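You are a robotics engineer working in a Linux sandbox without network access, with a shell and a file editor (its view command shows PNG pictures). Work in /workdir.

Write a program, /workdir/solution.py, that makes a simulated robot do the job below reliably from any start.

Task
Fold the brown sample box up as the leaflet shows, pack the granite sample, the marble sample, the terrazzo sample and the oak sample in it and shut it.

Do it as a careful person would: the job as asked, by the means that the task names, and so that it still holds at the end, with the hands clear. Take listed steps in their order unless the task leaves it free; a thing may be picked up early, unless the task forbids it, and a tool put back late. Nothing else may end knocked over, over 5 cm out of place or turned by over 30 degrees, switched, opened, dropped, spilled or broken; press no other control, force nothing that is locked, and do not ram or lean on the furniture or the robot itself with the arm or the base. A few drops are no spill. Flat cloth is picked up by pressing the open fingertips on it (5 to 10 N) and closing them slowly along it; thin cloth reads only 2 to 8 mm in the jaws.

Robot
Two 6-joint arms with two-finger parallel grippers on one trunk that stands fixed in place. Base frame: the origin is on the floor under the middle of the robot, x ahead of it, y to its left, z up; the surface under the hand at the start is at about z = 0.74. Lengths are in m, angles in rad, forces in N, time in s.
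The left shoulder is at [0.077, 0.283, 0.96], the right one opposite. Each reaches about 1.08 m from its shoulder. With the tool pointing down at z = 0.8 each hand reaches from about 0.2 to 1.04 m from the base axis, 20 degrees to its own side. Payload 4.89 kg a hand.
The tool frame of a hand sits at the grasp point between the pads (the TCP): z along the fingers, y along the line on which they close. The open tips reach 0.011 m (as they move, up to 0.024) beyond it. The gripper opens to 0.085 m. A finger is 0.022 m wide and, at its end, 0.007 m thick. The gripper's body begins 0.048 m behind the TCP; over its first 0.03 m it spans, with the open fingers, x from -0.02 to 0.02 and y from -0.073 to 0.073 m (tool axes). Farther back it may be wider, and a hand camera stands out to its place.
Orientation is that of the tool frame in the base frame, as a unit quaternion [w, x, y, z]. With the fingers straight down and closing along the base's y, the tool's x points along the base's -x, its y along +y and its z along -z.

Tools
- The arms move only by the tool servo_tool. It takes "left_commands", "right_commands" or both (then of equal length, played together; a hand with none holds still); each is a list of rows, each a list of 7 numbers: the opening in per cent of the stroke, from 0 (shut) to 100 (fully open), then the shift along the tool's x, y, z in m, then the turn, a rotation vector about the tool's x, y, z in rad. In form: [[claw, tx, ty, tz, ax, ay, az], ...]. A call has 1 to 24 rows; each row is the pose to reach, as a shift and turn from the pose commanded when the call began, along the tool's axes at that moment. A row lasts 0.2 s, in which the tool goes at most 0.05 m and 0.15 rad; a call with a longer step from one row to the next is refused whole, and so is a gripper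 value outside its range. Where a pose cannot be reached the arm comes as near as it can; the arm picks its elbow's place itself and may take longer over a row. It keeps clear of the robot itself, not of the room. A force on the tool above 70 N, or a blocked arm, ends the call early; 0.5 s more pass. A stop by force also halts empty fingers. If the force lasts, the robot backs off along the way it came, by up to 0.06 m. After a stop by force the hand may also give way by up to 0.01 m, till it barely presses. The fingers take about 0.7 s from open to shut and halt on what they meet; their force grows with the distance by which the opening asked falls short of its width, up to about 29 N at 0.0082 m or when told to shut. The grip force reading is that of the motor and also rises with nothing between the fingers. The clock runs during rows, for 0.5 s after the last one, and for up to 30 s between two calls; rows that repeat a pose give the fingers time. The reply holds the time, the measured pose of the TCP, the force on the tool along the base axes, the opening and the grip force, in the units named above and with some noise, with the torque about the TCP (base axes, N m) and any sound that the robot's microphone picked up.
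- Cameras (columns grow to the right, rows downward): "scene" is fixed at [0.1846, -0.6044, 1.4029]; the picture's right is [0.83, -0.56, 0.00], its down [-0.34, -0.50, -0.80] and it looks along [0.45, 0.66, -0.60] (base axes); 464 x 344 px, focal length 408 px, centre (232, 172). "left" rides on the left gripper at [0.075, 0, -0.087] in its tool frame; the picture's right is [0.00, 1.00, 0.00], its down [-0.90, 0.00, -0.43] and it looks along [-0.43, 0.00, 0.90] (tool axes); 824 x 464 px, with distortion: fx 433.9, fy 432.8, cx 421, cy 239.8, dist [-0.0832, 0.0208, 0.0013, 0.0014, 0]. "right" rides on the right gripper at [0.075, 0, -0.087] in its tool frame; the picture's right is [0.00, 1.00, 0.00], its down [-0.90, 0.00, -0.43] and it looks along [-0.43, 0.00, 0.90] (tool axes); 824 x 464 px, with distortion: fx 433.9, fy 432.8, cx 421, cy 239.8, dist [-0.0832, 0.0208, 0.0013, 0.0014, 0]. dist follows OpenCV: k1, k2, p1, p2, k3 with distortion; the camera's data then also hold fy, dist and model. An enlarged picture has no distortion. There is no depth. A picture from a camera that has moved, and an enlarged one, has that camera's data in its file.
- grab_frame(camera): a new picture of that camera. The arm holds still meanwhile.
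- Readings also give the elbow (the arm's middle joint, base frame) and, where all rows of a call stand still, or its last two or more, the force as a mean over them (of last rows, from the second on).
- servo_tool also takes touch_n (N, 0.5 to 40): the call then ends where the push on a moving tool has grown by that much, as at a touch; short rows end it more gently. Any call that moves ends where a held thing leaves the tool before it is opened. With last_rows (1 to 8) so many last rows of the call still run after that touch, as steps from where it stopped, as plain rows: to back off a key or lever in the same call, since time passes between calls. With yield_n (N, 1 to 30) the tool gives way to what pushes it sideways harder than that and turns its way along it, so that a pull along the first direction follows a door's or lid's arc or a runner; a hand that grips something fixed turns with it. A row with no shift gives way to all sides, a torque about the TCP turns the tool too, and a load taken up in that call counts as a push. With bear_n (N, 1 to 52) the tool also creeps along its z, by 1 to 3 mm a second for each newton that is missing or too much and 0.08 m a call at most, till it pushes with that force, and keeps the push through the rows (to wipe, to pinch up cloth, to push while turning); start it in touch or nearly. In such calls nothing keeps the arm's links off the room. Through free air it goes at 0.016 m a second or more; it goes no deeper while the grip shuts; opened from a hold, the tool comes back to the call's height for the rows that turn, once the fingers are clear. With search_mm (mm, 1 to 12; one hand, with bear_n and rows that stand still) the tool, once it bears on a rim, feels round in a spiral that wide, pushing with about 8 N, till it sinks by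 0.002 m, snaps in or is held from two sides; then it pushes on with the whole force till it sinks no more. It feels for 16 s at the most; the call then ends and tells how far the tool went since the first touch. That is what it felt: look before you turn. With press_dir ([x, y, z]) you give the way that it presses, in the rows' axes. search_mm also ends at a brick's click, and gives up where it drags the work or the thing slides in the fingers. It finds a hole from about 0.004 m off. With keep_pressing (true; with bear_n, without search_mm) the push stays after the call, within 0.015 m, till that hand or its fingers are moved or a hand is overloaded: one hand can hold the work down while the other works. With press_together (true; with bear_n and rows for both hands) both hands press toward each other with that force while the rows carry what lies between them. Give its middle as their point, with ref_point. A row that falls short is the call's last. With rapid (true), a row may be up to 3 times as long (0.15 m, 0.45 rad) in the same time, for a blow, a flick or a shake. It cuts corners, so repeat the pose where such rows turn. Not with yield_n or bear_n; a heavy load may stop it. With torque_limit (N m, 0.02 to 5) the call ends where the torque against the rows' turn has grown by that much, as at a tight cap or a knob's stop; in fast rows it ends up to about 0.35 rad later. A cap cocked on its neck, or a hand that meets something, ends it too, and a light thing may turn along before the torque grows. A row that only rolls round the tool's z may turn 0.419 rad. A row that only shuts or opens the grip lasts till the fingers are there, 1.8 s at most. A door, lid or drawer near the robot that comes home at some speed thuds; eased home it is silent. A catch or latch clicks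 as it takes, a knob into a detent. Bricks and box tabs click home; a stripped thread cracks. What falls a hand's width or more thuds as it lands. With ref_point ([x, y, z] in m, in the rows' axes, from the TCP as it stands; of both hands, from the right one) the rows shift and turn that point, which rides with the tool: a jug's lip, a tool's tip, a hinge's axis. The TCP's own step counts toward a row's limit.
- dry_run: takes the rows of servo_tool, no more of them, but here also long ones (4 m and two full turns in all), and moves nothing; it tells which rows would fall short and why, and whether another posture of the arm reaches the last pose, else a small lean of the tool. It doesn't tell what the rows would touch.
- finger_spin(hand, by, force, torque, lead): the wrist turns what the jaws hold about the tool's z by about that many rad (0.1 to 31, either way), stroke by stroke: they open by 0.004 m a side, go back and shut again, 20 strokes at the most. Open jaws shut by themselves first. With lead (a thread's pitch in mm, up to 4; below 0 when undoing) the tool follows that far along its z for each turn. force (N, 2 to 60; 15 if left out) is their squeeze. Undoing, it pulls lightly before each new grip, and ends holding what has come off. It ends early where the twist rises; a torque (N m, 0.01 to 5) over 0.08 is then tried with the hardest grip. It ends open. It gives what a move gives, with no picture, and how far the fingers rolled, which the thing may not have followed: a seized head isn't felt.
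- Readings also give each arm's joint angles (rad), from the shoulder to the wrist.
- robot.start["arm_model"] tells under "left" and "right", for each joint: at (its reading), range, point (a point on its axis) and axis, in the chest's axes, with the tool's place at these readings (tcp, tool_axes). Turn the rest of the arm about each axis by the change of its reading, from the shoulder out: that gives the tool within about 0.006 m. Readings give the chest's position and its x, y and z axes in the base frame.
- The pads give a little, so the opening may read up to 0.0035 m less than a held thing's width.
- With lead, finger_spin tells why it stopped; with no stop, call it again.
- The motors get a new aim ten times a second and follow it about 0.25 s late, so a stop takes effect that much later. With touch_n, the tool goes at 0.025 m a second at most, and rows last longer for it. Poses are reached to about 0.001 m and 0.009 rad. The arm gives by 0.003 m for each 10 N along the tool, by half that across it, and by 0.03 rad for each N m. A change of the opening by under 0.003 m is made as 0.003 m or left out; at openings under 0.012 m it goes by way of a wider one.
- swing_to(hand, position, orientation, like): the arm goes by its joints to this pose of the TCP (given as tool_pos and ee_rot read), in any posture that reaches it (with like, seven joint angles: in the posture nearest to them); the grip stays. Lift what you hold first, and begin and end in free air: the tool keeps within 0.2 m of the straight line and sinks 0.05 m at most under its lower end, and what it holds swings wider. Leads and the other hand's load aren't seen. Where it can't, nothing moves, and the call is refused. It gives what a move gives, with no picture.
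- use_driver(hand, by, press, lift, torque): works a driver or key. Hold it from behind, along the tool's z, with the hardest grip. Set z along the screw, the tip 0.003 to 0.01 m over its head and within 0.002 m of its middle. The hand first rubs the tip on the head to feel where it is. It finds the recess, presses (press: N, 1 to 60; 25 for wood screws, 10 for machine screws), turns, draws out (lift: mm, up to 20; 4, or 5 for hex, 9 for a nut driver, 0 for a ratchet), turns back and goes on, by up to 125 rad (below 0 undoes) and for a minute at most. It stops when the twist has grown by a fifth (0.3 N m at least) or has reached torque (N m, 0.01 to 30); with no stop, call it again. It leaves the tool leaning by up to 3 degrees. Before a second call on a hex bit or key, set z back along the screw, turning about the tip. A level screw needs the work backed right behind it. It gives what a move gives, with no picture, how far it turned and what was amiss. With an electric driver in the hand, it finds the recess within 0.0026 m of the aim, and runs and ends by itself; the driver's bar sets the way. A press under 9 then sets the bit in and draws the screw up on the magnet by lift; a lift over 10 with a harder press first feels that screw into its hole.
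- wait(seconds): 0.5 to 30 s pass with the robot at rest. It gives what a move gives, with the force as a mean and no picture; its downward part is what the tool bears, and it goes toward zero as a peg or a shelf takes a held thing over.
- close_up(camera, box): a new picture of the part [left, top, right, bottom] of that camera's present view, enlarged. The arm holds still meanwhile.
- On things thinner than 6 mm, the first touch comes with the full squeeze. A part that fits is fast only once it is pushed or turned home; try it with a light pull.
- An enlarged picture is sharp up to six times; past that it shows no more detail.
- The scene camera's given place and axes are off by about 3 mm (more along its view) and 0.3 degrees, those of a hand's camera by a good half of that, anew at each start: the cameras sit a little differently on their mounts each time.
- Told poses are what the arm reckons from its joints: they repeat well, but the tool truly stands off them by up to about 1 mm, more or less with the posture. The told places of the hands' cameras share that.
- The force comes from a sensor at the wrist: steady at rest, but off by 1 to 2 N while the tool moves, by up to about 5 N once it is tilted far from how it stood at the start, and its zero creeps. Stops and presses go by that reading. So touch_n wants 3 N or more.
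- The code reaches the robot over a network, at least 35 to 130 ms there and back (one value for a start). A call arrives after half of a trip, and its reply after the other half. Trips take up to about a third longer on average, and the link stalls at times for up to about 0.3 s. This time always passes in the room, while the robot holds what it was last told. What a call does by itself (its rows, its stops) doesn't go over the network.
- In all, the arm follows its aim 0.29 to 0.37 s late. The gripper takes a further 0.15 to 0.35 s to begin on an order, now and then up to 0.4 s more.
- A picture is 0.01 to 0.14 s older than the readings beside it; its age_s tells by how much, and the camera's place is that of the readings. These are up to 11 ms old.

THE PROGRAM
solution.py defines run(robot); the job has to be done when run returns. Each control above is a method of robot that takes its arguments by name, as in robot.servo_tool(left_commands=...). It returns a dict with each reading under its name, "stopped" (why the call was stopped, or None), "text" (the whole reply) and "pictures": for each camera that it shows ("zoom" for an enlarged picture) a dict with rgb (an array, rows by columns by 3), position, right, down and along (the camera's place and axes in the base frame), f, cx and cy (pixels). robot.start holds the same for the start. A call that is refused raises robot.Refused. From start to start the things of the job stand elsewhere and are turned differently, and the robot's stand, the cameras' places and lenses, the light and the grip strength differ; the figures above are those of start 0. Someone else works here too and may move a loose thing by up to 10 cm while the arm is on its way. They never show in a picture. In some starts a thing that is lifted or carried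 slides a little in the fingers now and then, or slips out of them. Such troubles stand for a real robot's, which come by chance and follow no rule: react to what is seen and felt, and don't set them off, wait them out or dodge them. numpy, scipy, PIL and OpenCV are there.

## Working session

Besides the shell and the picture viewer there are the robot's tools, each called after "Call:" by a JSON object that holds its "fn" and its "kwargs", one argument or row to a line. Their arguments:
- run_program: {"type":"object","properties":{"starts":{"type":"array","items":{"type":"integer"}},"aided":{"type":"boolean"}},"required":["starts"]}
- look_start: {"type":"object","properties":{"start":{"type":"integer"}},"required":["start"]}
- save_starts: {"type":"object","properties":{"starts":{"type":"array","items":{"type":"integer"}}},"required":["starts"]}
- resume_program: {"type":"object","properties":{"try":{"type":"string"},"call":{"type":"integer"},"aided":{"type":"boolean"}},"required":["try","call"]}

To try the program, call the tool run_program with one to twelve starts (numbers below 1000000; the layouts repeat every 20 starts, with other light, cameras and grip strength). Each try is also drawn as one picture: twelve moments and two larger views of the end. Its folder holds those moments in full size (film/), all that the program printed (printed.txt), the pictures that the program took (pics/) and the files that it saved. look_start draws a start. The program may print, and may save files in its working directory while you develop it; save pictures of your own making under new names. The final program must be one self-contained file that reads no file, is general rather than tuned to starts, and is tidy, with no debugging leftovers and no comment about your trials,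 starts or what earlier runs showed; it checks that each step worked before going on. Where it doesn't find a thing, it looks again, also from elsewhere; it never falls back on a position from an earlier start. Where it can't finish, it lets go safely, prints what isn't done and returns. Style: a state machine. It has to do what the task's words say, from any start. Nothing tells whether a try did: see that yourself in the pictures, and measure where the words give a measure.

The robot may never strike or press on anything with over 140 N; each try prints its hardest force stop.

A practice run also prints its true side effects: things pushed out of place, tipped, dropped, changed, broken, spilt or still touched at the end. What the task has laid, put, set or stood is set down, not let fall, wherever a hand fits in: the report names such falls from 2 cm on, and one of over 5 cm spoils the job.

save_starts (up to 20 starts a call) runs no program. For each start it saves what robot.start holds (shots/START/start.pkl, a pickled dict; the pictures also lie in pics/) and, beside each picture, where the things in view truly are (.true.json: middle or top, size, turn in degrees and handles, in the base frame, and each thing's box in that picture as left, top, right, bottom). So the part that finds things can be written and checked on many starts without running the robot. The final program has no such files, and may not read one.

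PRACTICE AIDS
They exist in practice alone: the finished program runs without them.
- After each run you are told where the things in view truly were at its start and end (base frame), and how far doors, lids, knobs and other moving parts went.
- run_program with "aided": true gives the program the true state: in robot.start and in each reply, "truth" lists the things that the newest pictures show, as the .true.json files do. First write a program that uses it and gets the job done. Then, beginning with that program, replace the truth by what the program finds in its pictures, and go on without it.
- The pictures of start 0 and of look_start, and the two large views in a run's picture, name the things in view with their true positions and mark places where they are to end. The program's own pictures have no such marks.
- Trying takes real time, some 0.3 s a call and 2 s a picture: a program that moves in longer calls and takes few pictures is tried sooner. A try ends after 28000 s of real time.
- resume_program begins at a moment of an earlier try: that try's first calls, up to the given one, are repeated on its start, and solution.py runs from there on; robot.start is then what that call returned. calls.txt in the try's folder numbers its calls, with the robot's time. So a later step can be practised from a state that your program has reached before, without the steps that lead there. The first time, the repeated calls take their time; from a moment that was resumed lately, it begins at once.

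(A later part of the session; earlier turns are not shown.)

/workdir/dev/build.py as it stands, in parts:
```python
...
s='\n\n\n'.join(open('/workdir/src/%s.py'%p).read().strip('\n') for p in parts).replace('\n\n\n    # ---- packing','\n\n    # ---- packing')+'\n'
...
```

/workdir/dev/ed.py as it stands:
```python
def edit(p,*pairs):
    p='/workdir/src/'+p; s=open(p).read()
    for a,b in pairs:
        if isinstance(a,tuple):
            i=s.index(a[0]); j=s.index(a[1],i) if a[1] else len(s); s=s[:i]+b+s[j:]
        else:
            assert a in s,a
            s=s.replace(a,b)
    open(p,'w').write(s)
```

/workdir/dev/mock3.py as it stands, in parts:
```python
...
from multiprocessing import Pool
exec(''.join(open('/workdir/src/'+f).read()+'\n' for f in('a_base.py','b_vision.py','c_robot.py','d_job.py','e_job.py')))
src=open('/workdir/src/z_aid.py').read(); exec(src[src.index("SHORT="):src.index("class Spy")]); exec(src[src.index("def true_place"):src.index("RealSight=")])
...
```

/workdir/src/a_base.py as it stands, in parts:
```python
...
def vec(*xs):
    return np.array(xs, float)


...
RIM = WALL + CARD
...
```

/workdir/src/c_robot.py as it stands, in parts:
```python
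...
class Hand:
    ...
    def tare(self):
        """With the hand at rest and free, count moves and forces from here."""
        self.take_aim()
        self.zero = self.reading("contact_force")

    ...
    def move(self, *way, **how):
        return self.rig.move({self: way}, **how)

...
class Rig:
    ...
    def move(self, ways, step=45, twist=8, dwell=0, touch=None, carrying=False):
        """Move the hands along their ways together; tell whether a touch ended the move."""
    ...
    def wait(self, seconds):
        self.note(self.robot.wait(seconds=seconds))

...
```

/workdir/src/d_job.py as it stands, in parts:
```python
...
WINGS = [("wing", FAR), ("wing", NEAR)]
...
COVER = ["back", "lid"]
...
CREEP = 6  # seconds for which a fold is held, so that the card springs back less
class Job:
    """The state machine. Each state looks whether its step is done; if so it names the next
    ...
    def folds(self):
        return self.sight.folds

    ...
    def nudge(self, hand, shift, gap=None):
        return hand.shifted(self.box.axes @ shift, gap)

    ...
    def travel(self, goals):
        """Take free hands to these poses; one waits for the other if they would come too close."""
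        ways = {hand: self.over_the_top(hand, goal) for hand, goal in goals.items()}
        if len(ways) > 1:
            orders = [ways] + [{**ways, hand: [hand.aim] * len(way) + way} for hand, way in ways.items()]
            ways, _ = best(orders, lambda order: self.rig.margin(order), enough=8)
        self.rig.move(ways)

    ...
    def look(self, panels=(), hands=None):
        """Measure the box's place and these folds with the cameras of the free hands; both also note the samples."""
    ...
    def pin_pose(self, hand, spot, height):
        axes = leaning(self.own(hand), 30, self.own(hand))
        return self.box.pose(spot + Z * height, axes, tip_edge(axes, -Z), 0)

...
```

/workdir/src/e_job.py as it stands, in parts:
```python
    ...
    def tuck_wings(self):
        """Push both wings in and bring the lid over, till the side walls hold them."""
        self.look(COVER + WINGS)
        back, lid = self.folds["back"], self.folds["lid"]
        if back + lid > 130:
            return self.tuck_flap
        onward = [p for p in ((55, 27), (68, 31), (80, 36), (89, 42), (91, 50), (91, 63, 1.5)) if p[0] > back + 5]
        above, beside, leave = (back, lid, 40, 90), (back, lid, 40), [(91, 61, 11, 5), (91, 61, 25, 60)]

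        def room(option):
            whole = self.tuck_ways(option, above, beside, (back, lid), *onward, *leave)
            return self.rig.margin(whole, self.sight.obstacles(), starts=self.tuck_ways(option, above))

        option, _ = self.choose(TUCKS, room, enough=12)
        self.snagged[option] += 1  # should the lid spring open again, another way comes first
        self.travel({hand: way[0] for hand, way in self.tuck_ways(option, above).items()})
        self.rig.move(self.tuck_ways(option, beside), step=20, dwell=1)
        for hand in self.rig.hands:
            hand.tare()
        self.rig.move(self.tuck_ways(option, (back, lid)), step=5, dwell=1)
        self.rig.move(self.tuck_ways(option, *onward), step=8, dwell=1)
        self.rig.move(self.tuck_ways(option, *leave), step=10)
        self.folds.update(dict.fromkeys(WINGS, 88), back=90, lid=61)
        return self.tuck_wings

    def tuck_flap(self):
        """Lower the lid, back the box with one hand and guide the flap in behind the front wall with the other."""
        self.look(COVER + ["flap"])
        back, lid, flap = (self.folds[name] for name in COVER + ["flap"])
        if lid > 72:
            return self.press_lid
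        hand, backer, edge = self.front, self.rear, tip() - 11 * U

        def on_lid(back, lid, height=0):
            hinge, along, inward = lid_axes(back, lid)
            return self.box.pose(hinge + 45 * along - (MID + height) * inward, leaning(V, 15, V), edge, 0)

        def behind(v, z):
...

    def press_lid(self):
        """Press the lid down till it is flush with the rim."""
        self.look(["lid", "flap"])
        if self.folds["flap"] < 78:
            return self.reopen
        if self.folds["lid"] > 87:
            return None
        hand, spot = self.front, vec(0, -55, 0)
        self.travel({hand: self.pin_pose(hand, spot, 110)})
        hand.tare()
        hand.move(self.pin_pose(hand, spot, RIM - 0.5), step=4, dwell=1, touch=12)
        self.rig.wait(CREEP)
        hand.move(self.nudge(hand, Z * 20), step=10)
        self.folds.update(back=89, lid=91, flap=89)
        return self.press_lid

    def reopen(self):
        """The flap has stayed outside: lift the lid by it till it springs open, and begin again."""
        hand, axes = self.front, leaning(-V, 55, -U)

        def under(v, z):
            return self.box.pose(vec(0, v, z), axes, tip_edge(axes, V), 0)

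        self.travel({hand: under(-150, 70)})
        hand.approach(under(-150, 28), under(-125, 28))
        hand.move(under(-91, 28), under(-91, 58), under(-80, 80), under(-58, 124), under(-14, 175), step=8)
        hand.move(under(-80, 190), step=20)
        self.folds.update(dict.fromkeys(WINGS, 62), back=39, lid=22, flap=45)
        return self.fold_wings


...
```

```bash
cd /workdir; sed 's/ Rs=[0-9]* .*|/ |/' runs/045_start155/log.txt | cut -c1-230
```

```text
5 t773 mv<travel Lfe=90 Lbe=88 F=89 T=93 I=86 B=38 Lid=23 Fl=61 Rw=62 Lw=62 |0 0
  see001 look q[98 95] box(670 13 4.2) e[ 0.4 -1.9 -0.1] ba=36(-2) li=26(+3) wiF=63(+0) wiN=62(+0)
12 t780 mv<travel B(-120 183 223)F(-0 1 1)g40.0 |-0 2
13 t782 mv<tuck_wings A(133 161 141)F(-1 -1 -1) B(-121 183 132)F(-0 1 1)g40.0 |-0 2
14 t785 mv<tuck_wings A(95 159 140)F(3 -2 0) B(-81 182 133)F(-5 0 -0)g40.3 |-0 2
15 t791 mv<tuck_wings A(94 7 133)F(3 1 1) B(-81 33 135)F(-3 -0 -1)g40.3 |1 2
      Rs=89.5 Ls=89.7 Rfe=89.6 Rbe=89.2 Lbe=89.2 B=84.2 Lid=34.7 Fl=61.4 Rw=99.5 Lw=101.9 A tq[-82 106  90] B tq[-103   97  -10]
19 t792 mv<tuck_wings A(94 1 129)F(3 0 -0) B(-81 27 131)F(-4 1 -0)g40.3 |1 2
      Rs=89.5 Ls=89.7 Rfe=89.6 Rbe=89.3 Lbe=89.4 Lid=35.3 Fl=61.4 Rw=99.8 Lw=102.0 A tq[-51 114  99] B tq[-145   70  -30]
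23 t794 mv<tuck_wings A(94 -5 125)F(3 1 -0) B(-81 21 128)F(-3 1 0)g40.3 |1 2
      Rs=89.5 Ls=89.7 Rfe=89.6 Lbe=89.5 Lid=35.8 Fl=61.4 Rw=99.9 Lw=101.9 A tq[-166   52   99] B tq[-310  143  -80]
27 t795 mv<tuck_wings A(94 -12 121)F(3 0 -0) B(-81 15 124)F(-2 2 -1)g40.3 |0 1
      Rs=89.5 Ls=89.7 Rfe=89.6 Lbe=90.0 Lid=36.6 Fl=61.4 Rw=99.5 Lw=101.4 A tq[-55  64  79] B tq[-202  115  -40]
31 t797 mv<tuck_wings A(94 -16 115)F(3 -1 1) B(-81 11 119)F(-2 2 -1)g41.1 |0 1
      Rs=89.5 Ls=89.7 Rfe=89.6 Lbe=90.0 Lid=40.0 Fl=61.4 Rw=99.9 Lw=101.6 A tq[-111  118  120] B tq[-135   70    9]
35 t798 mv<tuck_wings A(94 -21 108)F(3 0 -0) B(-81 6 114)F(-2 1 1)g41.6 |0 1
      Rs=89.5 Ls=89.7 Rfe=89.6 Lbe=90.0 Lid=43.8 Fl=61.4 Rw=100.2 Lw=101.6 A tq[-47  33  60] B tq[-36  52  39]
39 t800 mv<tuck_wings A(94 -25 102)F(3 1 -1) B(-81 2 109)F(-2 2 2)g41.6 |0 1
      Rs=89.5 Ls=89.7 Rfe=89.6 Lbe=90.1 Lid=47.2 Fl=61.4 Rw=100.4 Lw=102.6 A tq[-145   60   69] B tq[-26  52  39]
43 t801 mv<tuck_wings A(94 -29 96)F(2 -1 -1) B(-81 -2 104)F(-2 2 4)g42.1 |0 1
      Rs=89.5 Ls=89.7 Rfe=89.6 Lbe=90.0 Lid=50.8 Fl=61.4 Rw=99.2 Lw=102.4 A tq[-180    3   69] B tq[ -97 -103  -10]
47 t803 mv<tuck_wings A(95 -31 91)F(2 -2 -3) B(-80 -4 100)F(-4 1 8)g42.4 |0 1
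      Rs=89.5 Ls=89.7 Rfe=89.6 Lbe=89.7 Lid=53.7 Fl=61.4 Lw=101.9 A tq[ 29 -12  79] B tq[  85 -206   90]
51 t805 mv<tuck_wings A(96 -34 84)F(4 -2 -3) B(-80 -6 94)F(-1 1 8)g42.4 |1 3
      Rs=89.5 Ls=89.7 Rfe=89.6 Lbe=89.5 B=89.3 Lid=58.6 Fl=61.4 Lw=101.1 A tq[41 17 39] B tq[  35 -203   30]
55 t806 mv<tuck_wings A(96 -37 77)F(3 -1 -1) B(-81 -9 87)F(-0 1 4)g41.6 |1 3
      Rs=89.5 Ls=89.7 Rfe=89.6 Lbe=89.5 B=89.2 Lid=63.8 Fl=61.4 Lw=102.2 A tq[-159   11   69] B tq[-15 -79 -50]
59 t808 mv<tuck_wings A(108 -35 98)F(-0 0 0) B(-93 -7 104)F(1 -0 -2)g38.7 |1 3 !['stopped in row 4 (left hand): the held thing left the tool; the commanded pose is now the measured one']
60 t810 mv<mv A(117 -34 143)F(0 -1 1) B(-105 -7 147)F(1 -0 -1)g38.7 |1 3
62 t812 mv<travel |1 3
  see002 look q[96 96] box(669 14 5.7) e[-0.7 -1.7  0.1] ba=89(-0) li=62(+1) wiF=88(+0) wiN=86(-1)
```

```bash
cd /workdir; cat > /tmp/p6.py <<'EOF'
import sys; sys.path.insert(0,'dev')
from ed import edit
edit('e_job.py',('''        if back + lid > 130:
            return self.tuck_flap
''','''        if back + lid > 130:
            return self.tuck_flap if min(self.folds[wing] for wing in WINGS) > 75 else self.reopen
'''),
('''        self.look(COVER + ["flap"])
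        back, lid, flap = (self.folds[name] for name in COVER + ["flap"])
        if lid > 72:''','''        self.look(COVER + WINGS + ["flap"])
        back, lid, flap = (self.folds[name] for name in COVER + ["flap"])
        if back + lid < 130:
            return self.tuck_wings
        if lid > 72:'''),
('The flap has stayed outside: lift the lid by it till it springs open, and begin again.','A wing or the flap has stayed outside: lift the lid by the flap till it springs open.'))
EOF
python3 /tmp/p6.py; tail -3 runs/045_start155/calls.txt | cut -c1-200; wc -l runs/045_start155/calls.txt; cat > dev/e12.py <<'EOF'
# first tuck_flap leaves the flap alone and presses the lid on it
_tf=Job.tuck_flap; DONE=[]
def tuck_flap(s):
    if DONE: return _tf(s)
    DONE.append(1); s.look(COVER+['flap']); h=s.front; spot=vec(0,-20,0)
    s.travel({h:s.pin_pose(h,spot,150)}); h.tare(); h.move(s.pin_pose(h,spot,66),step=4,dwell=1,touch=8); h.move(s.nudge(h,Z*60),step=10)
    s.folds.update(back=90,lid=81,flap=94)
    return s.tuck_flap
Job.tuck_flap=tuck_flap
EOF
python3 dev/build.py dev resume=tuck_flap run=039_start155 extra=dev/e12.py
```

```text
463 812.2 s servo_tool
464 812.3 s grab_frame
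465 812.5 s grab_frame
465 runs/045_start155/calls.txt
```

Call:
{"fn": "resume_program", "kwargs": {
  "try": "045_start155",
  "call": 465,
  "aided": true
}}

```text
start 155: the program ran to its end; ended at 940 s after 79 calls; force stops 0; side effects: none; picture: runs/046_start155/film.png
truly, at the start (base frame, m): brown sample box middle [0.665, 0.019, 0.741], turned 5.0 degrees; granite sample middle [0.643, 0.416, 0.75], turned 177.0 degrees; brown sample box inside top [0.665, 0.021, 0.743], turned 5.0 degrees; marble sample middle [0.775, 0.371, 0.75], turned 29.0 degrees; terrazzo sample middle [0.836, -0.179, 0.75], turned -43.0 degrees; oak sample middle [0.754, -0.315, 0.75], turned -129.0 degrees; brown sample box lid middle [0.645, 0.235, 0.741], turned to 0.0 degrees (shut 90.0, open 0.0); brown sample box left lid wing middle [0.539, 0.229, 0.741], turned to 0.0 degrees (shut 90.0, open 0.0); brown sample box lid flap middle [0.636, 0.337, 0.741], turned to 0.0 degrees (shut 90.0, open 0.0); brown sample box back wall middle [0.655, 0.13, 0.741], turned to -0.0 degrees (shut 90.0, open 0.0); brown sample box right lid wing middle [0.75, 0.248, 0.741], turned to 0.0 degrees (shut 90.0, open 0.0); brown sample box left back ear middle [0.539, 0.119, 0.741], turned to 0.0 degrees (shut 90.0, open 0.0); brown sample box inner wall middle [0.68, -0.147, 0.741], turned to -0.0 degrees (shut 90.0, open 0.0); brown sample box right back ear middle [0.77, 0.14, 0.741], turned to 0.0 degrees (shut 90.0, open 0.0); brown sample box wall top middle [0.678, -0.119, 0.741], turned to -0.0 degrees (shut 90.0, open 0.0); brown sample box left front ear middle [0.56, -0.103, 0.741], turned to -0.0 degrees (shut 90.0, open 0.0)
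truly, at the end (base frame, m): brown sample box middle [0.67, 0.013, 0.741], turned 6.0 degrees; brown sample box wall top middle [0.679, -0.07, 0.79], turned to 92.8 degrees (shut 90.0, open 0.0); brown sample box lid flap middle [0.678, -0.062, 0.788], turned to 90.7 degrees (shut 90.0, open 0.0); brown sample box lid middle [0.669, 0.021, 0.799], turned to 86.8 degrees (shut 90.0, open 0.0); brown sample box left front ear middle [0.617, -0.077, 0.766], turned to 89.6 degrees (shut 90.0, open 0.0); brown sample box left back ear middle [0.597, 0.089, 0.766], turned to 89.4 degrees (shut 90.0, open 0.0); brown sample box back wall middle [0.661, 0.1, 0.766], turned to 86.9 degrees (shut 90.0, open 0.0); brown sample box front wall middle [0.679, -0.074, 0.766], turned to 89.4 degrees (shut 90.0, open 0.0); brown sample box inner wall middle [0.678, -0.066, 0.766], turned to 86.4 degrees (shut 90.0, open 0.0); brown sample box left lid wing middle [0.582, 0.006, 0.781], turned to 87.7 degrees (shut 90.0, open 0.0); brown sample box left side middle [0.579, 0.003, 0.766], turned to 89.5 degrees (shut 90.0, open 0.0); brown sample box right lid wing middle [0.757, 0.025, 0.781], turned to 87.7 degrees (shut 90.0, open 0.0); brown sample box right side middle [0.761, 0.023, 0.766], turned to 89.5 degrees (shut 90.0, open 0.0)
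truly, parts that move: brown sample box lid turns from 90 (shut) to 0 (open) degrees: 0 at the start, 0 to 86.8 on the way, 86.8 at the end; brown sample box left lid wing turns from 90 (shut) to 0 (open) degrees: 0 at the start, 0 to 102.9 on the way, 87.7 at the end; brown sample box lid flap turns from 90 (shut) to 0 (open) degrees: 0 at the start, 0 to 90.7 on the way, 90.7 at the end; brown sample box back wall turns from 90 (shut) to 0 (open) degrees: -0 at the start, -0 to 90.5 on the way, 86.9 at the end; brown sample box right lid wing turns from 90 (shut) to 0 (open) degrees: 0 at the start, 0 to 101.5 on the way, 87.7 at the end; brown sample box left back ear turns from 90 (shut) to 0 (open) degrees: 0 at the start, 0 to 90.1 on the way, 89.4 at the end; brown sample box inner wall turns from 90 (shut) to 0 (open) degrees: -0 at the start, -0 to 86.4 on the way, 86.4 at the end; brown sample box right back ear turns from 90 (shut) to 0 (open) degrees: 0 at the start, 0 to 89.5 on the way, 88.9 at the end
snags 0 end t 939.7 Rs=90 Ls=90 Lfe=90 Lbe=89 F=89 T=93 I=86 B=87 Lid=87 Fl=91 Rw=88 Lw=88
```

```bash
cd /workdir; cat > dev/sl.sh <<'EOF'
#!/bin/bash
# short log of a run
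grep -v "^[0-9]* t[0-9]* travel" runs/$1*/log.txt | sed 's/[RL]s=[0-9]* //g; s/[RL][fb]e=[0-9]* //g; s/ [FTI]=[0-9]*//g; s/; the commanded pose is now the measured one//' | cut -c1-${2:-190}
EOF
chmod +x dev/sl.sh; dev/sl.sh 046
```

```text
  see001 look q[96 96] box(669 14 5.6) e[-0.7 -1.8  0.1] ba=89(-0) li=62(+1) fl=61(-1)
9 t826 tuck_flap A(0 -11 72)F(1 -1 1) B=90 Lid=82 Fl=61 Rw=88 Lw=88 |1 2
10 t828 tuck_flap A(-0 -11 132)F(0 0 -0) B=90 Lid=82 Fl=61 Rw=88 Lw=88 |1 2
  see002 look q[95 93] box(670 14 5.6) e[-0.4 -2.  -0. ] ba=89(-1) li=83(+1) wiF=90(+3) wiN=88(-0) fl=61(-0)
  see003 look q[96 93] box(670 14 5.7) e[-0.4 -2.   0.1] li=83(+1) fl=61(-0)
20 t846 approach<reopen A(-0 -129 22)F(1 -1 -2) B=90 Lid=82 Fl=61 Rw=88 Lw=88 |0 2
21 t851 reopen A(-1 -43 141)F(-0 0 0) B=76 Lid=56 Fl=58 Rw=86 Lw=86 |0 2
22 t853 reopen A(-0 -18 170)F(-1 0 0) B=47 Lid=41 Fl=55 Rw=62 Lw=62 |0 2
23 t854 reopen A(-0 -84 185)F(-0 1 -0) B=47 Lid=41 Fl=55 Rw=62 Lw=62 |0 2
  see004 look q[94 95] box(670 15 5.7) e[-0.4 -1.   0. ] ba=42(-5) li=47(+6) BAD wiF=59(-3) wiN=62(-0)
  see005 look q[95 92] box(670 15 5.6) e[-0.5 -1.  -0.1] ba=44(-3) li=45(+4) fl=52(-3)
  see006 look q[93 95] box(670 15 5.6) e[-0.6 -1.1 -0.1] ba=44(-3) li=44(+3)
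  see007 look q[94 94] box(670 15 5.7) e[-0.5 -1.2 -0. ] ba=45(-2) li=44(+3) wiF=61(-2) wiN=62(-0)
46 t880 tuck_wings A(133 99 151)F(-1 0 1) B(-120 123 146)F(0 1 1)g39.5 B=47 Lid=41 Fl=55 Rw=62 Lw=62 |1 1
47 t883 tuck_wings A(93 99 151)F(4 1 -1) B(-82 123 146)F(-4 0 -0)g40.3 B=46 Lid=40 Fl=55 Rw=102 Lw=101 |1 1
48 t888 tuck_wings A(94 -30 91)F(3 1 -2) B(-82 -3 98)F(-2 1 4)g41.6 Lid=63 Fl=55 Rw=101 Lw=102 |1 1
49 t890 tuck_wings A(95 -36 78)F(4 0 -2) B(-82 -9 86)F(-3 -0 6)g42.1 Lid=70 Fl=55 Rw=100 Lw=102 |1 1
50 t891 tuck_wings A(108 -34 104)F(0 1 -0) B(-96 -7 108)F(0 -0 -1)g40.0 Lid=68 Fl=55 Rw=87 Lw=87 |-0 1 !['stopped in row 4 (left hand): the held thing left the tool']
51 t893 tuck_wings A(118 -34 143)F(0 -0 -0) B(-105 -8 148)F(0 -1 -1)g40.0 Lid=68 Fl=55 Rw=87 Lw=87 |-0 1
  see008 look q[95 97] box(669 15 5.8) e[-0.4 -1.1 -0. ] ba=85(+1) li=68(-0) wiF=88(+1) wiN=88(+1)
  see009 look q[94 97] box(669 15 5.8) e[-0.3 -1.3 -0. ] ba=85(+1) li=68(-0) wiF=88(+1) wiN=89(+1) fl=55(-1)
62 t911 approach<tuck_flap A(1 -148 191)F(0 1 0) B(0 66 78)F(0 -1 -1) B=84 Lid=68 Fl=55 Rw=87 Lw=87 |0 1
63 t913 tuck_flap<tuck_flap A(0 -148 191)F(1 1 0) B(0 55 65)F(-1 0 4) B=87 Lid=73 Fl=55 Rw=88 Lw=88 |0 1
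64 t915 tuck_flap<tuck_flap A(1 -148 191)F(0 1 -0) B(-1 119 76)F(0 -0 -0) B=87 Lid=73 Fl=55 Rw=88 Lw=88 |0 1
65 t917 approach<tuck_flap A(1 -148 191)F(0 1 0) B(-1 115 35)F(0 -0 0) B=87 Lid=73 Fl=55 Rw=88 Lw=88 |0 1
66 t919 tuck_flap<tuck_flap A(1 -148 191)F(1 1 0) B(1 98 35)F(-0 3 -0) B=88 Lid=73 Fl=55 Rw=88 Lw=88 |1 -1
67 t920 tuck_flap<tuck_flap A(0 -107 128)F(0 1 0) B(1 97 35)F(-0 1 -0) B=88 Lid=73 Fl=55 Rw=88 Lw=88 |1 -2
68 t922 approach<tuck_flap A(0 -95 109)F(1 0 1) B(1 97 35)F(-1 1 -0) B=88 Lid=73 Fl=55 Rw=88 Lw=88 |1 -2
69 t927 tuck_flap<tuck_flap A(0 -85 53)F(-2 -4 6) B(1 98 35)F(0 3 -1) B=87 Lid=87 Fl=91 Rw=88 Lw=88 |1 -2
70 t929 tuck_flap<tuck_flap A(0 -124 111)F(-0 0 -1) B(1 98 35)F(-0 2 -1) B=87 Lid=87 Fl=91 Rw=88 Lw=88 |1 -2
71 t932 tuck_flap<tuck_flap A(0 -124 111)F(-0 1 -2) B(0 117 95)F(-1 -0 -0) B=87 Lid=87 Fl=91 Rw=88 Lw=88 |1 -2
  see010 look q[96 95] box(670 11 6.0) e[ 0.  -1.7  0. ] ba=87(-0) li=88(+1) wiF=89(+1) wiN=89(+1) fl=96(+5)
  see011 look q[96 97] box(670 11 6.1) e[-0.2 -1.8  0.1] li=88(+1) fl=96(+5)
```

```bash
cd /workdir; cat > /tmp/p7.py <<'EOF'
import sys; sys.path.insert(0,'dev')
from ed import edit
edit('e_job.py',('''        if lid > 72:
            return self.press_lid
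''','''        if back + lid > 165:
            return self.press_lid if flap > 78 else self.reopen
'''),
(('    def press_lid(','    def reopen('),'''    def press_lid(self):
        """Press the lid down, and look whether it stays flush with the rim."""
        hand, spot = self.front, vec(0, -55, 0)
        self.travel({hand: self.pin_pose(hand, spot, 110)})
        hand.tare()
        hand.move(self.pin_pose(hand, spot, RIM - 0.5), step=4, dwell=1, touch=12)
        self.rig.wait(CREEP)
        hand.move(self.nudge(hand, Z * 20), step=10)
        self.folds.update(back=88, lid=91, flap=89)
        self.look(COVER + ["flap"])
        if self.folds["flap"] < 78:
            return self.reopen
        return None if self.folds["back"] + self.folds["lid"] > 176.5 else self.press_lid

'''),
('self.folds.update(dict.fromkeys(WINGS, 62), back=39, lid=22, flap=45)','self.folds.update(dict.fromkeys(WINGS, 62), back=46, lid=38, flap=55)'))
EOF
python3 /tmp/p7.py; export OMP_NUM_THREADS=1 OPENBLAS_NUM_THREADS=1; python3 dev/mock3.py | cut -c1-250; python3 dev/build.py dev; cat dev/sum.sh
```

```text
raise_sides big   6:28(lw3-rknu) 14:28(lw3-rknu) 17:28(lw3-rknu) 8:28(lw3-rknu) 19:55(lw3-rknu) 2:55(lw3-rknu) 0:55(lw3-rknu) 13:55(lw3-rknu) 3:55(lw3-rknu) +11
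raise_sides leaf  10:5(lpad) 
roll_front big   6:31(lw3-rknu) 15:31(lknu-rw3) 12:31(lknu-rw3) 16:31(lknu-rw3) 7:31(lknu-rw3) 14:31(lw3-rknu) 5:31(lknu-rw3) 9:31(lknu-rw3) 10:31(lknu-rw3) +11
fold_flap  big   19:58(lw3-rw3) 
t 633.6000000000101
0 travel<raise_sides 1 52 (1)
1 travel<raise_sides 1 52 (1)
2 travel<raise_sides 1 52 (1)
3 travel<raise_sides 1 52 (1)
4 travel<raise_sides 1 52 (1); hold_tray [-1, 40] 12
5 travel<raise_sides 1 52 (1)
6 travel<raise_sides 1 9 (1); hold_tray [-1, 40] 11
7 travel<raise_sides 1 52 (1)
8 travel<raise_sides 1 9 (1); hold_tray [-1, 40] 6; hold_tray [-1, 40] 9
9 travel<raise_sides 1 52 (1); hold_tray [-1, 40] 9
10 travel<raise_sides 1 52 (1)
11 travel<raise_sides 1 52 (1)
12 travel<raise_sides 1 52 (1); hold_tray [-1, 40] 10
13 travel<raise_sides 1 52 (1); tuck_wings [1, 20, 20, 10] 9
14 travel<raise_sides 1 9 (1)
15 travel<raise_sides 1 52 (1)
16 travel<raise_sides 1 52 (1)
17 travel<raise_sides 1 9 (1); hold_tray [-1, 40] 12
18 travel<raise_sides 1 52 (1)
19 travel<raise_sides 1 52 (1); hold_tray [-1, 30] 12
#!/bin/bash
# sum.sh RUN [starts]
r=$1; shift
for d in $(if [ $# -gt 0 ]; then for n in $@; do echo runs/${r}_start$n; done; else ls -d runs/${r}_start*; fi); do echo "== $d"; grep -h "^[a-zQ]\|!\|BAD\|LOST\|RELOC" $d/log.txt | grep -v "click, click\|roll_front.*held thing" | cut -c1-300; done
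```

Call:
{"fn": "run_program", "kwargs": {
  "starts": [175,167,182,185,172,169,180,193,190,168,186,176],
  "aided": true
}}

```text
start 175: the program ran to its end; ended at 907 s after 447 calls; force stops 0; side effects: none; picture: runs/047_start175/film.png
truly, at the start (base frame, m): brown sample box middle [0.665, 0.019, 0.741], turned 5.0 degrees; granite sample middle [0.643, 0.416, 0.75], turned 177.0 degrees; brown sample box inside top [0.665, 0.021, 0.743], turned 5.0 degrees; marble sample middle [0.775, 0.371, 0.75], turned 29.0 degrees; terrazzo sample middle [0.836, -0.179, 0.75], turned -43.0 degrees; oak sample middle [0.754, -0.315, 0.75], turned -129.0 degrees; brown sample box inner wall middle [0.68, -0.147, 0.741], turned to -0.0 degrees (shut 90.0, open 0.0); brown sample box wall top middle [0.678, -0.119, 0.741], turned to -0.0 degrees (shut 90.0, open 0.0); brown sample box left front ear middle [0.56, -0.103, 0.741], turned to -0.0 degrees (shut 90.0, open 0.0); brown sample box front wall middle [0.675, -0.092, 0.741], turned to -0.0 degrees (shut 90.0, open 0.0); brown sample box lid middle [0.645, 0.235, 0.741], turned to 0.0 degrees (shut 90.0, open 0.0); brown sample box left lid wing middle [0.539, 0.229, 0.741], turned to 0.0 degrees (shut 90.0, open 0.0); brown sample box lid flap middle [0.636, 0.337, 0.741], turned to 0.0 degrees (shut 90.0, open 0.0); brown sample box back wall middle [0.655, 0.13, 0.741], turned to -0.0 degrees (shut 90.0, open 0.0); brown sample box right lid wing middle [0.75, 0.248, 0.741], turned to 0.0 degrees (shut 90.0, open 0.0); brown sample box right front ear middle [0.791, -0.082, 0.741], turned to -0.0 degrees (shut 90.0, open 0.0)
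truly, at the end (base frame, m): brown sample box middle [0.671, 0.015, 0.741], turned 4.0 degrees; brown sample box wall top middle [0.678, -0.068, 0.79], turned to 92.8 degrees (shut 90.0, open 0.0); brown sample box left back ear middle [0.601, 0.093, 0.766], turned to 89.4 degrees (shut 90.0, open 0.0); brown sample box left front ear middle [0.616, -0.073, 0.766], turned to 89.6 degrees (shut 90.0, open 0.0); brown sample box lid flap middle [0.677, -0.06, 0.77], turned to 87.0 degrees (shut 90.0, open 0.0); brown sample box lid middle [0.671, 0.022, 0.79], turned to 92.6 degrees (shut 90.0, open 0.0); brown sample box back wall middle [0.665, 0.103, 0.766], turned to 87.4 degrees (shut 90.0, open 0.0); brown sample box front wall middle [0.678, -0.071, 0.766], turned to 89.4 degrees (shut 90.0, open 0.0); brown sample box inner wall middle [0.678, -0.064, 0.766], turned to 86.4 degrees (shut 90.0, open 0.0); brown sample box left lid wing middle [0.584, 0.012, 0.771], turned to 87.8 degrees (shut 90.0, open 0.0); brown sample box left side middle [0.58, 0.008, 0.766], turned to 89.8 degrees (shut 90.0, open 0.0); brown sample box right lid wing middle [0.759, 0.026, 0.771], turned to 87.8 degrees (shut 90.0, open 0.0); brown sample box right side middle [0.763, 0.022, 0.766], turned to 89.5 degrees (shut 90.0, open 0.0); leaflet middle [0.981, 0.118, 0.873], turned -76.0 degrees
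truly, parts that move: brown sample box inner wall turns from 90 (shut) to 0 (open) degrees: -0 at the start, -0 to 121.5 on the way, 86.4 at the end; brown sample box wall top turns from 90 (shut) to 0 (open) degrees: -0 at the start, -0 to 94.6 on the way, 92.8 at the end; brown sample box left front ear turns from 90 (shut) to 0 (open) degrees: -0 at the start, -0 to 151.1 on the way, 89.6 at the end; brown sample box front wall turns from 90 (shut) to 0 (open) degrees: -0 at the start, -0.2 to 90.8 on the way, 89.4 at the end; brown sample box lid turns from 90 (shut) to 0 (open) degrees: 0 at the start, -0.8 to 92.6 on the way, 92.6 at the end; brown sample box left lid wing turns from 90 (shut) to 0 (open) degrees: 0 at the start, -1.3 to 107.7 on the way, 87.8 at the end; brown sample box lid flap turns from 90 (shut) to 0 (open) degrees: 0 at the start, 0 to 106.6 on the way, 87 at the end; brown sample box back wall turns from 90 (shut) to 0 (open) degrees: -0 at the start, -1.5 to 90.5 on the way, 87.4 at the end
snags 0 end t 906.4 Lfe=90 Rbe=89 Lbe=89 F=89 T=93 I=86 B=87 Lid=93 Fl=87 Lw=88

start 167: the program ran to its end; ended at 1086 s after 501 calls; force stops 0; side effects: none; picture: runs/047_start167/film.png
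truly, at the start (base frame, m): brown sample box middle [0.631, -0.108, 0.741], turned 27.0 degrees; granite sample middle [0.787, 0.292, 0.75], turned 24.0 degrees; brown sample box inside top [0.63, -0.107, 0.743], turned 27.0 degrees; marble sample middle [0.829, -0.052, 0.75], turned 49.0 degrees; terrazzo sample middle [0.832, -0.278, 0.75], turned -136.0 degrees; oak sample middle [0.699, -0.516, 0.75], turned 137.0 degrees; brown sample box right lid wing middle [0.625, 0.136, 0.741], turned to 0.0 degrees (shut 90.0, open 0.0); brown sample box lid flap middle [0.486, 0.176, 0.741], turned to 0.0 degrees (shut 90.0, open 0.0); brown sample box lid middle [0.532, 0.085, 0.741], turned to -0.0 degrees (shut 90.0, open 0.0); brown sample box left front ear middle [0.578, -0.261, 0.741], turned to -0.0 degrees (shut 90.0, open 0.0); brown sample box inner wall middle [0.706, -0.257, 0.741], turned to -0.0 degrees (shut 90.0, open 0.0); brown sample box wall top middle [0.694, -0.232, 0.741], turned to -0.0 degrees (shut 90.0, open 0.0); brown sample box front wall middle [0.681, -0.208, 0.741], turned to -0.0 degrees (shut 90.0, open 0.0); brown sample box right back ear middle [0.684, 0.043, 0.741], turned to 0.0 degrees (shut 90.0, open 0.0); brown sample box back wall middle [0.58, -0.009, 0.741], turned to -0.0 degrees (shut 90.0, open 0.0); brown sample box left lid wing middle [0.436, 0.04, 0.741], turned to 0.0 degrees (shut 90.0, open 0.0)
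truly, at the end (base frame, m): brown sample box middle [0.639, -0.117, 0.741], turned 25.0 degrees; brown sample box wall top middle [0.674, -0.193, 0.79], turned to 93.2 degrees (shut 90.0, open 0.0); brown sample box left back ear middle [0.545, -0.069, 0.766], turned to 89.6 degrees (shut 90.0, open 0.0); brown sample box lid flap middle [0.67, -0.186, 0.771], turned to 87.6 degrees (shut 90.0, open 0.0); brown sample box lid middle [0.636, -0.111, 0.791], turned to 92.1 degrees (shut 90.0, open 0.0); brown sample box back wall middle [0.602, -0.038, 0.766], turned to 87.6 degrees (shut 90.0, open 0.0); brown sample box front wall middle [0.675, -0.196, 0.766], turned to 89.4 degrees (shut 90.0, open 0.0); brown sample box inner wall middle [0.672, -0.19, 0.766], turned to 86.0 degrees (shut 90.0, open 0.0); brown sample box left lid wing middle [0.558, -0.151, 0.772], turned to 87.8 degrees (shut 90.0, open 0.0); brown sample box left side middle [0.556, -0.156, 0.766], turned to 89.7 degrees (shut 90.0, open 0.0); brown sample box right side middle [0.722, -0.079, 0.766], turned to 89.5 degrees (shut 90.0, open 0.0); leaflet middle [0.995, -0.121, 0.873], turned -89.0 degrees
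truly, parts that move: brown sample box right lid wing turns from 90 (shut) to 0 (open) degrees: 0 at the start, 0 to 107.7 on the way, 87.8 at the end; brown sample box lid flap turns from 90 (shut) to 0 (open) degrees: 0 at the start, 0 to 107.6 on the way, 87.6 at the end; brown sample box lid turns from 90 (shut) to 0 (open) degrees: -0 at the start, -0.8 to 92.1 on the way, 92.1 at the end; brown sample box left front ear turns from 90 (shut) to 0 (open) degrees: -0 at the start, -0 to 151.9 on the way, 89.6 at the end; brown sample box inner wall turns from 90 (shut) to 0 (open) degrees: -0 at the start, -0 to 122.7 on the way, 86 at the end; brown sample box wall top turns from 90 (shut) to 0 (open) degrees: -0 at the start, -0 to 95 on the way, 93.2 at the end; brown sample box front wall turns from 90 (shut) to 0 (open) degrees: -0 at the start, -0.2 to 90.7 on the way, 89.4 at the end; brown sample box right back ear turns from 90 (shut) to 0 (open) degrees: 0 at the start, -0.2 to 150.1 on the way, 90 at the end
snags 2 end t 1085.6 Ls=90 Rfe=90 Lfe=90 Lbe=90 F=89 T=93 I=86 B=88 Lid=92 Fl=88 Lw=88

start 182: the program ran to its end; ended at 930 s after 448 calls; force stops 0; side effects: none; picture: runs/047_start182/film.png
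truly, at the start (base frame, m): brown sample box middle [0.639, 0.069, 0.741], turned -7.0 degrees; granite sample middle [0.89, 0.255, 0.75], turned 39.0 degrees; brown sample box inside top [0.64, 0.071, 0.743], turned -7.0 degrees; marble sample middle [0.704, 0.469, 0.75], turned -118.0 degrees; terrazzo sample middle [0.87, -0.113, 0.75], turned -143.0 degrees; oak sample middle [0.733, -0.385, 0.75], turned -162.0 degrees; brown sample box lid flap middle [0.679, 0.386, 0.741], turned to 0.0 degrees (shut 90.0, open 0.0); brown sample box inner wall middle [0.619, -0.096, 0.741], turned to 0.0 degrees (shut 90.0, open 0.0); brown sample box wall top middle [0.622, -0.069, 0.741], turned to -0.0 degrees (shut 90.0, open 0.0); brown sample box lid middle [0.666, 0.285, 0.741], turned to 0.0 degrees (shut 90.0, open 0.0); brown sample box left front ear middle [0.51, -0.028, 0.741], turned to -0.0 degrees (shut 90.0, open 0.0); brown sample box front wall middle [0.626, -0.041, 0.741], turned to -0.0 degrees (shut 90.0, open 0.0); brown sample box left lid wing middle [0.561, 0.301, 0.741], turned to 0.0 degrees (shut 90.0, open 0.0); brown sample box right lid wing middle [0.772, 0.275, 0.741], turned to 0.0 degrees (shut 90.0, open 0.0); brown sample box right front ear middle [0.741, -0.057, 0.741], turned to -0.0 degrees (shut 90.0, open 0.0); brown sample box back wall middle [0.653, 0.18, 0.741], turned to -0.0 degrees (shut 90.0, open 0.0)
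truly, at the end (base frame, m): brown sample box middle [0.646, 0.068, 0.741], turned -7.0 degrees; brown sample box wall top middle [0.635, -0.015, 0.79], turned to 92.4 degrees (shut 90.0, open 0.0); brown sample box left back ear middle [0.593, 0.159, 0.766], turned to 89.6 degrees (shut 90.0, open 0.0); brown sample box left front ear middle [0.573, -0.006, 0.766], turned to 89.6 degrees (shut 90.0, open 0.0); brown sample box lid flap middle [0.636, -0.006, 0.77], turned to 87.1 degrees (shut 90.0, open 0.0); brown sample box back wall middle [0.657, 0.155, 0.766], turned to 87.5 degrees (shut 90.0, open 0.0); brown sample box lid middle [0.646, 0.075, 0.791], turned to 92.5 degrees (shut 90.0, open 0.0); brown sample box front wall middle [0.634, -0.018, 0.766], turned to 89.4 degrees (shut 90.0, open 0.0); brown sample box inner wall middle [0.635, -0.011, 0.766], turned to 86.7 degrees (shut 90.0, open 0.0); brown sample box left lid wing middle [0.559, 0.083, 0.772], turned to 87.8 degrees (shut 90.0, open 0.0); brown sample box left side middle [0.555, 0.08, 0.766], turned to 89.7 degrees (shut 90.0, open 0.0); brown sample box right lid wing middle [0.733, 0.061, 0.772], turned to 87.8 degrees (shut 90.0, open 0.0); brown sample box right side middle [0.737, 0.057, 0.766], turned to 89.4 degrees (shut 90.0, open 0.0)
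truly, parts that move: brown sample box lid flap turns from 90 (shut) to 0 (open) degrees: 0 at the start, 0 to 107.4 on the way, 87.1 at the end; brown sample box inner wall turns from 90 (shut) to 0 (open) degrees: 0 at the start, 0 to 122.8 on the way, 86.7 at the end; brown sample box wall top turns from 90 (shut) to 0 (open) degrees: -0 at the start, -0 to 94.3 on the way, 92.4 at the end; brown sample box lid turns from 90 (shut) to 0 (open) degrees: 0 at the start, -0.8 to 92.5 on the way, 92.5 at the end; brown sample box left front ear turns from 90 (shut) to 0 (open) degrees: -0 at the start, -0 to 152 on the way, 89.6 at the end; brown sample box front wall turns from 90 (shut) to 0 (open) degrees: -0 at the start, -0.2 to 90.8 on the way, 89.4 at the end; brown sample box left lid wing turns from 90 (shut) to 0 (open) degrees: 0 at the start, -0.7 to 107.4 on the way, 87.8 at the end; brown sample box right lid wing turns from 90 (shut) to 0 (open) degrees: 0 at the start, -0.1 to 107.4 on the way, 87.8 at the end
snags 0 end t 930.0 Ls=90 Rfe=90 Lfe=90 Rbe=89 Lbe=90 F=89 T=92 I=87 B=88 Lid=92 Fl=87 Lw=88

start 185: the program ran to its end; ended at 896 s after 450 calls; force stops 0; side effects: none; picture: runs/047_start185/film.png
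truly, at the start (base frame, m): brown sample box middle [0.66, 0.067, 0.741], turned 25.0 degrees; granite sample middle [0.728, 0.475, 0.75], turned 2.0 degrees; brown sample box inside top [0.659, 0.069, 0.743], turned 25.0 degrees; marble sample middle [0.858, 0.452, 0.75], turned 154.0 degrees; terrazzo sample middle [0.569, -0.228, 0.75], turned -168.0 degrees; oak sample middle [0.875, -0.26, 0.75], turned 139.0 degrees; brown sample box lid flap middle [0.526, 0.357, 0.741], turned to 0.0 degrees (shut 90.0, open 0.0); brown sample box right lid wing middle [0.664, 0.312, 0.741], turned to 0.0 degrees (shut 90.0, open 0.0); brown sample box lid middle [0.569, 0.265, 0.741], turned to -0.0 degrees (shut 90.0, open 0.0); brown sample box left front ear middle [0.601, -0.083, 0.741], turned to -0.0 degrees (shut 90.0, open 0.0); brown sample box left lid wing middle [0.471, 0.223, 0.741], turned to 0.0 degrees (shut 90.0, open 0.0); brown sample box right back ear middle [0.719, 0.216, 0.741], turned to 0.0 degrees (shut 90.0, open 0.0); brown sample box back wall middle [0.613, 0.168, 0.741], turned to -0.0 degrees (shut 90.0, open 0.0); brown sample box inner wall middle [0.729, -0.084, 0.741], turned to -0.0 degrees (shut 90.0, open 0.0); brown sample box wall top middle [0.718, -0.059, 0.741], turned to -0.0 degrees (shut 90.0, open 0.0); brown sample box left side middle [0.554, 0.019, 0.741], turned to 0.0 degrees (shut 90.0, open 0.0)
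truly, at the end (base frame, m): brown sample box middle [0.672, 0.071, 0.741], turned 25.0 degrees; brown sample box wall top middle [0.706, -0.005, 0.79], turned to 93.2 degrees (shut 90.0, open 0.0); brown sample box left front ear middle [0.649, -0.031, 0.766], turned to 89.6 degrees (shut 90.0, open 0.0); brown sample box left back ear middle [0.579, 0.12, 0.766], turned to 89.4 degrees (shut 90.0, open 0.0); brown sample box lid flap middle [0.703, 0.002, 0.769], turned to 87.3 degrees (shut 90.0, open 0.0); brown sample box front wall middle [0.708, -0.008, 0.766], turned to 89.4 degrees (shut 90.0, open 0.0); brown sample box back wall middle [0.635, 0.15, 0.766], turned to 87.9 degrees (shut 90.0, open 0.0); brown sample box lid middle [0.669, 0.077, 0.79], turned to 92.5 degrees (shut 90.0, open 0.0); brown sample box inner wall middle [0.705, -0.002, 0.766], turned to 86.0 degrees (shut 90.0, open 0.0); brown sample box left lid wing middle [0.59, 0.038, 0.771], turned to 87.8 degrees (shut 90.0, open 0.0); brown sample box left side middle [0.588, 0.033, 0.766], turned to 89.6 degrees (shut 90.0, open 0.0); brown sample box right lid wing middle [0.75, 0.11, 0.771], turned to 87.8 degrees (shut 90.0, open 0.0); brown sample box right side middle [0.755, 0.109, 0.766], turned to 89.5 degrees (shut 90.0, open 0.0); leaflet middle [1.034, 0.045, 0.873], turned -94.0 degrees
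truly, parts that move: brown sample box lid flap turns from 90 (shut) to 0 (open) degrees: 0 at the start, 0 to 107.4 on the way, 87.3 at the end; brown sample box right lid wing turns from 90 (shut) to 0 (open) degrees: 0 at the start, 0 to 107.7 on the way, 87.8 at the end; brown sample box lid turns from 90 (shut) to 0 (open) degrees: -0 at the start, -0.8 to 92.5 on the way, 92.5 at the end; brown sample box left front ear turns from 90 (shut) to 0 (open) degrees: -0 at the start, -0 to 152.5 on the way, 89.6 at the end; brown sample box left lid wing turns from 90 (shut) to 0 (open) degrees: 0 at the start, -1.6 to 107.4 on the way, 87.8 at the end; brown sample box right back ear turns from 90 (shut) to 0 (open) degrees: 0 at the start, -0.5 to 149.2 on the way, 89.6 at the end; brown sample box back wall turns from 90 (shut) to 0 (open) degrees: -0 at the start, -1.6 to 90.5 on the way, 87.9 at the end; brown sample box inner wall turns from 90 (shut) to 0 (open) degrees: -0 at the start, -0 to 121.5 on the way, 86 at the end
snags 0 end t 895.7 Ls=90 Rfe=90 Lfe=90 Lbe=89 F=89 T=93 I=86 B=88 Lid=92 Fl=87 Lw=88

start 172: the program ran to its end; ended at 933 s after 442 calls; force stops 0; side effects: none; picture: runs/047_start172/film.png
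truly, at the start (base frame, m): brown sample box middle [0.617, 0.083, 0.741], turned 31.0 degrees; granite sample middle [0.55, 0.474, 0.75], turned 0.0 degrees; brown sample box inside top [0.616, 0.084, 0.743], turned 31.0 degrees; marble sample middle [0.887, 0.3, 0.75], turned 146.0 degrees; terrazzo sample middle [0.574, -0.303, 0.75], turned -126.0 degrees; oak sample middle [0.84, -0.064, 0.75], turned -167.0 degrees; brown sample box left front ear middle [0.575, -0.073, 0.741], turned to -0.0 degrees (shut 90.0, open 0.0); brown sample box right lid wing middle [0.593, 0.326, 0.741], turned to 0.0 degrees (shut 90.0, open 0.0); brown sample box left side middle [0.517, 0.023, 0.741], turned to 0.0 degrees (shut 90.0, open 0.0); brown sample box wall top middle [0.688, -0.036, 0.741], turned to -0.0 degrees (shut 90.0, open 0.0); brown sample box inner wall middle [0.703, -0.06, 0.741], turned to -0.0 degrees (shut 90.0, open 0.0); brown sample box front wall middle [0.674, -0.012, 0.741], turned to -0.0 degrees (shut 90.0, open 0.0); brown sample box lid flap middle [0.452, 0.356, 0.741], turned to 0.0 degrees (shut 90.0, open 0.0); brown sample box lid middle [0.504, 0.269, 0.741], turned to -0.0 degrees (shut 90.0, open 0.0); brown sample box right back ear middle [0.659, 0.238, 0.741], turned to 0.0 degrees (shut 90.0, open 0.0); brown sample box back wall middle [0.559, 0.178, 0.741], turned to -0.0 degrees (shut 90.0, open 0.0)
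truly, at the end (base frame, m): brown sample box middle [0.628, 0.083, 0.741], turned 33.0 degrees; brown sample box wall top middle [0.673, 0.012, 0.79], turned to 93.2 degrees (shut 90.0, open 0.0); brown sample box left back ear middle [0.529, 0.118, 0.766], turned to 89.5 degrees (shut 90.0, open 0.0); brown sample box left front ear middle [0.621, -0.021, 0.766], turned to 89.6 degrees (shut 90.0, open 0.0); brown sample box lid flap middle [0.669, 0.019, 0.77], turned to 87.7 degrees (shut 90.0, open 0.0); brown sample box lid middle [0.625, 0.088, 0.79], turned to 92.0 degrees (shut 90.0, open 0.0); brown sample box back wall middle [0.581, 0.156, 0.766], turned to 88.0 degrees (shut 90.0, open 0.0); brown sample box front wall middle [0.675, 0.009, 0.766], turned to 89.4 degrees (shut 90.0, open 0.0); brown sample box inner wall middle [0.671, 0.015, 0.766], turned to 85.9 degrees (shut 90.0, open 0.0); brown sample box left lid wing middle [0.553, 0.038, 0.771], turned to 87.8 degrees (shut 90.0, open 0.0); brown sample box left side middle [0.551, 0.033, 0.766], turned to 89.6 degrees (shut 90.0, open 0.0); brown sample box right lid wing middle [0.701, 0.133, 0.771], turned to 87.8 degrees (shut 90.0, open 0.0); brown sample box right side middle [0.706, 0.132, 0.766], turned to 89.5 degrees (shut 90.0, open 0.0); leaflet middle [1.027, 0.017, 0.873], turned -91.0 degrees
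truly, parts that move: brown sample box left front ear turns from 90 (shut) to 0 (open) degrees: -0 at the start, -0.1 to 151.7 on the way, 89.6 at the end; brown sample box right lid wing turns from 90 (shut) to 0 (open) degrees: 0 at the start, -0.1 to 107.2 on the way, 87.8 at the end; brown sample box left side turns from 90 (shut) to 0 (open) degrees: 0 at the start, 0 to 134.2 on the way, 89.6 at the end; brown sample box wall top turns from 90 (shut) to 0 (open) degrees: -0 at the start, -0 to 95 on the way, 93.2 at the end; brown sample box inner wall turns from 90 (shut) to 0 (open) degrees: -0 at the start, -0 to 121.7 on the way, 85.9 at the end; brown sample box front wall turns from 90 (shut) to 0 (open) degrees: -0 at the start, -0.2 to 90.8 on the way, 89.4 at the end; brown sample box lid flap turns from 90 (shut) to 0 (open) degrees: 0 at the start, 0 to 106.4 on the way, 87.7 at the end; brown sample box lid turns from 90 (shut) to 0 (open) degrees: -0 at the start, -0.8 to 92 on the way, 92 at the end
snags 0 end t 932.5 Rfe=90 Lfe=90 Lbe=90 F=89 T=93 I=86 B=88 Lid=92 Fl=88 Lw=88

start 169: the program ran to its end; ended at 908 s after 444 calls; force stops 0; side effects: none; picture: runs/047_start169/film.png
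truly, at the start (base frame, m): brown sample box middle [0.498, 0.097, 0.741], turned 18.0 degrees; granite sample middle [0.636, 0.362, 0.75], turned 1.0 degrees; brown sample box inside top [0.498, 0.099, 0.743], turned 18.0 degrees; marble sample middle [0.472, 0.485, 0.75], turned 44.0 degrees; terrazzo sample middle [0.669, -0.198, 0.75], turned -113.0 degrees; oak sample middle [0.665, -0.082, 0.75], turned 140.0 degrees; brown sample box right lid wing middle [0.53, 0.34, 0.741], turned to 0.0 degrees (shut 90.0, open 0.0); brown sample box inner wall middle [0.55, -0.061, 0.741], turned to -0.0 degrees (shut 90.0, open 0.0); brown sample box wall top middle [0.542, -0.035, 0.741], turned to -0.0 degrees (shut 90.0, open 0.0); brown sample box front wall middle [0.533, -0.008, 0.741], turned to -0.0 degrees (shut 90.0, open 0.0); brown sample box lid flap middle [0.399, 0.4, 0.741], turned to 0.0 degrees (shut 90.0, open 0.0); brown sample box left front ear middle [0.423, -0.046, 0.741], turned to -0.0 degrees (shut 90.0, open 0.0); brown sample box lid middle [0.43, 0.304, 0.741], turned to 0.0 degrees (shut 90.0, open 0.0); brown sample box right back ear middle [0.574, 0.239, 0.741], turned to 0.0 degrees (shut 90.0, open 0.0); brown sample box right front ear middle [0.644, 0.027, 0.741], turned to -0.0 degrees (shut 90.0, open 0.0); brown sample box back wall middle [0.463, 0.203, 0.741], turned to -0.0 degrees (shut 90.0, open 0.0)
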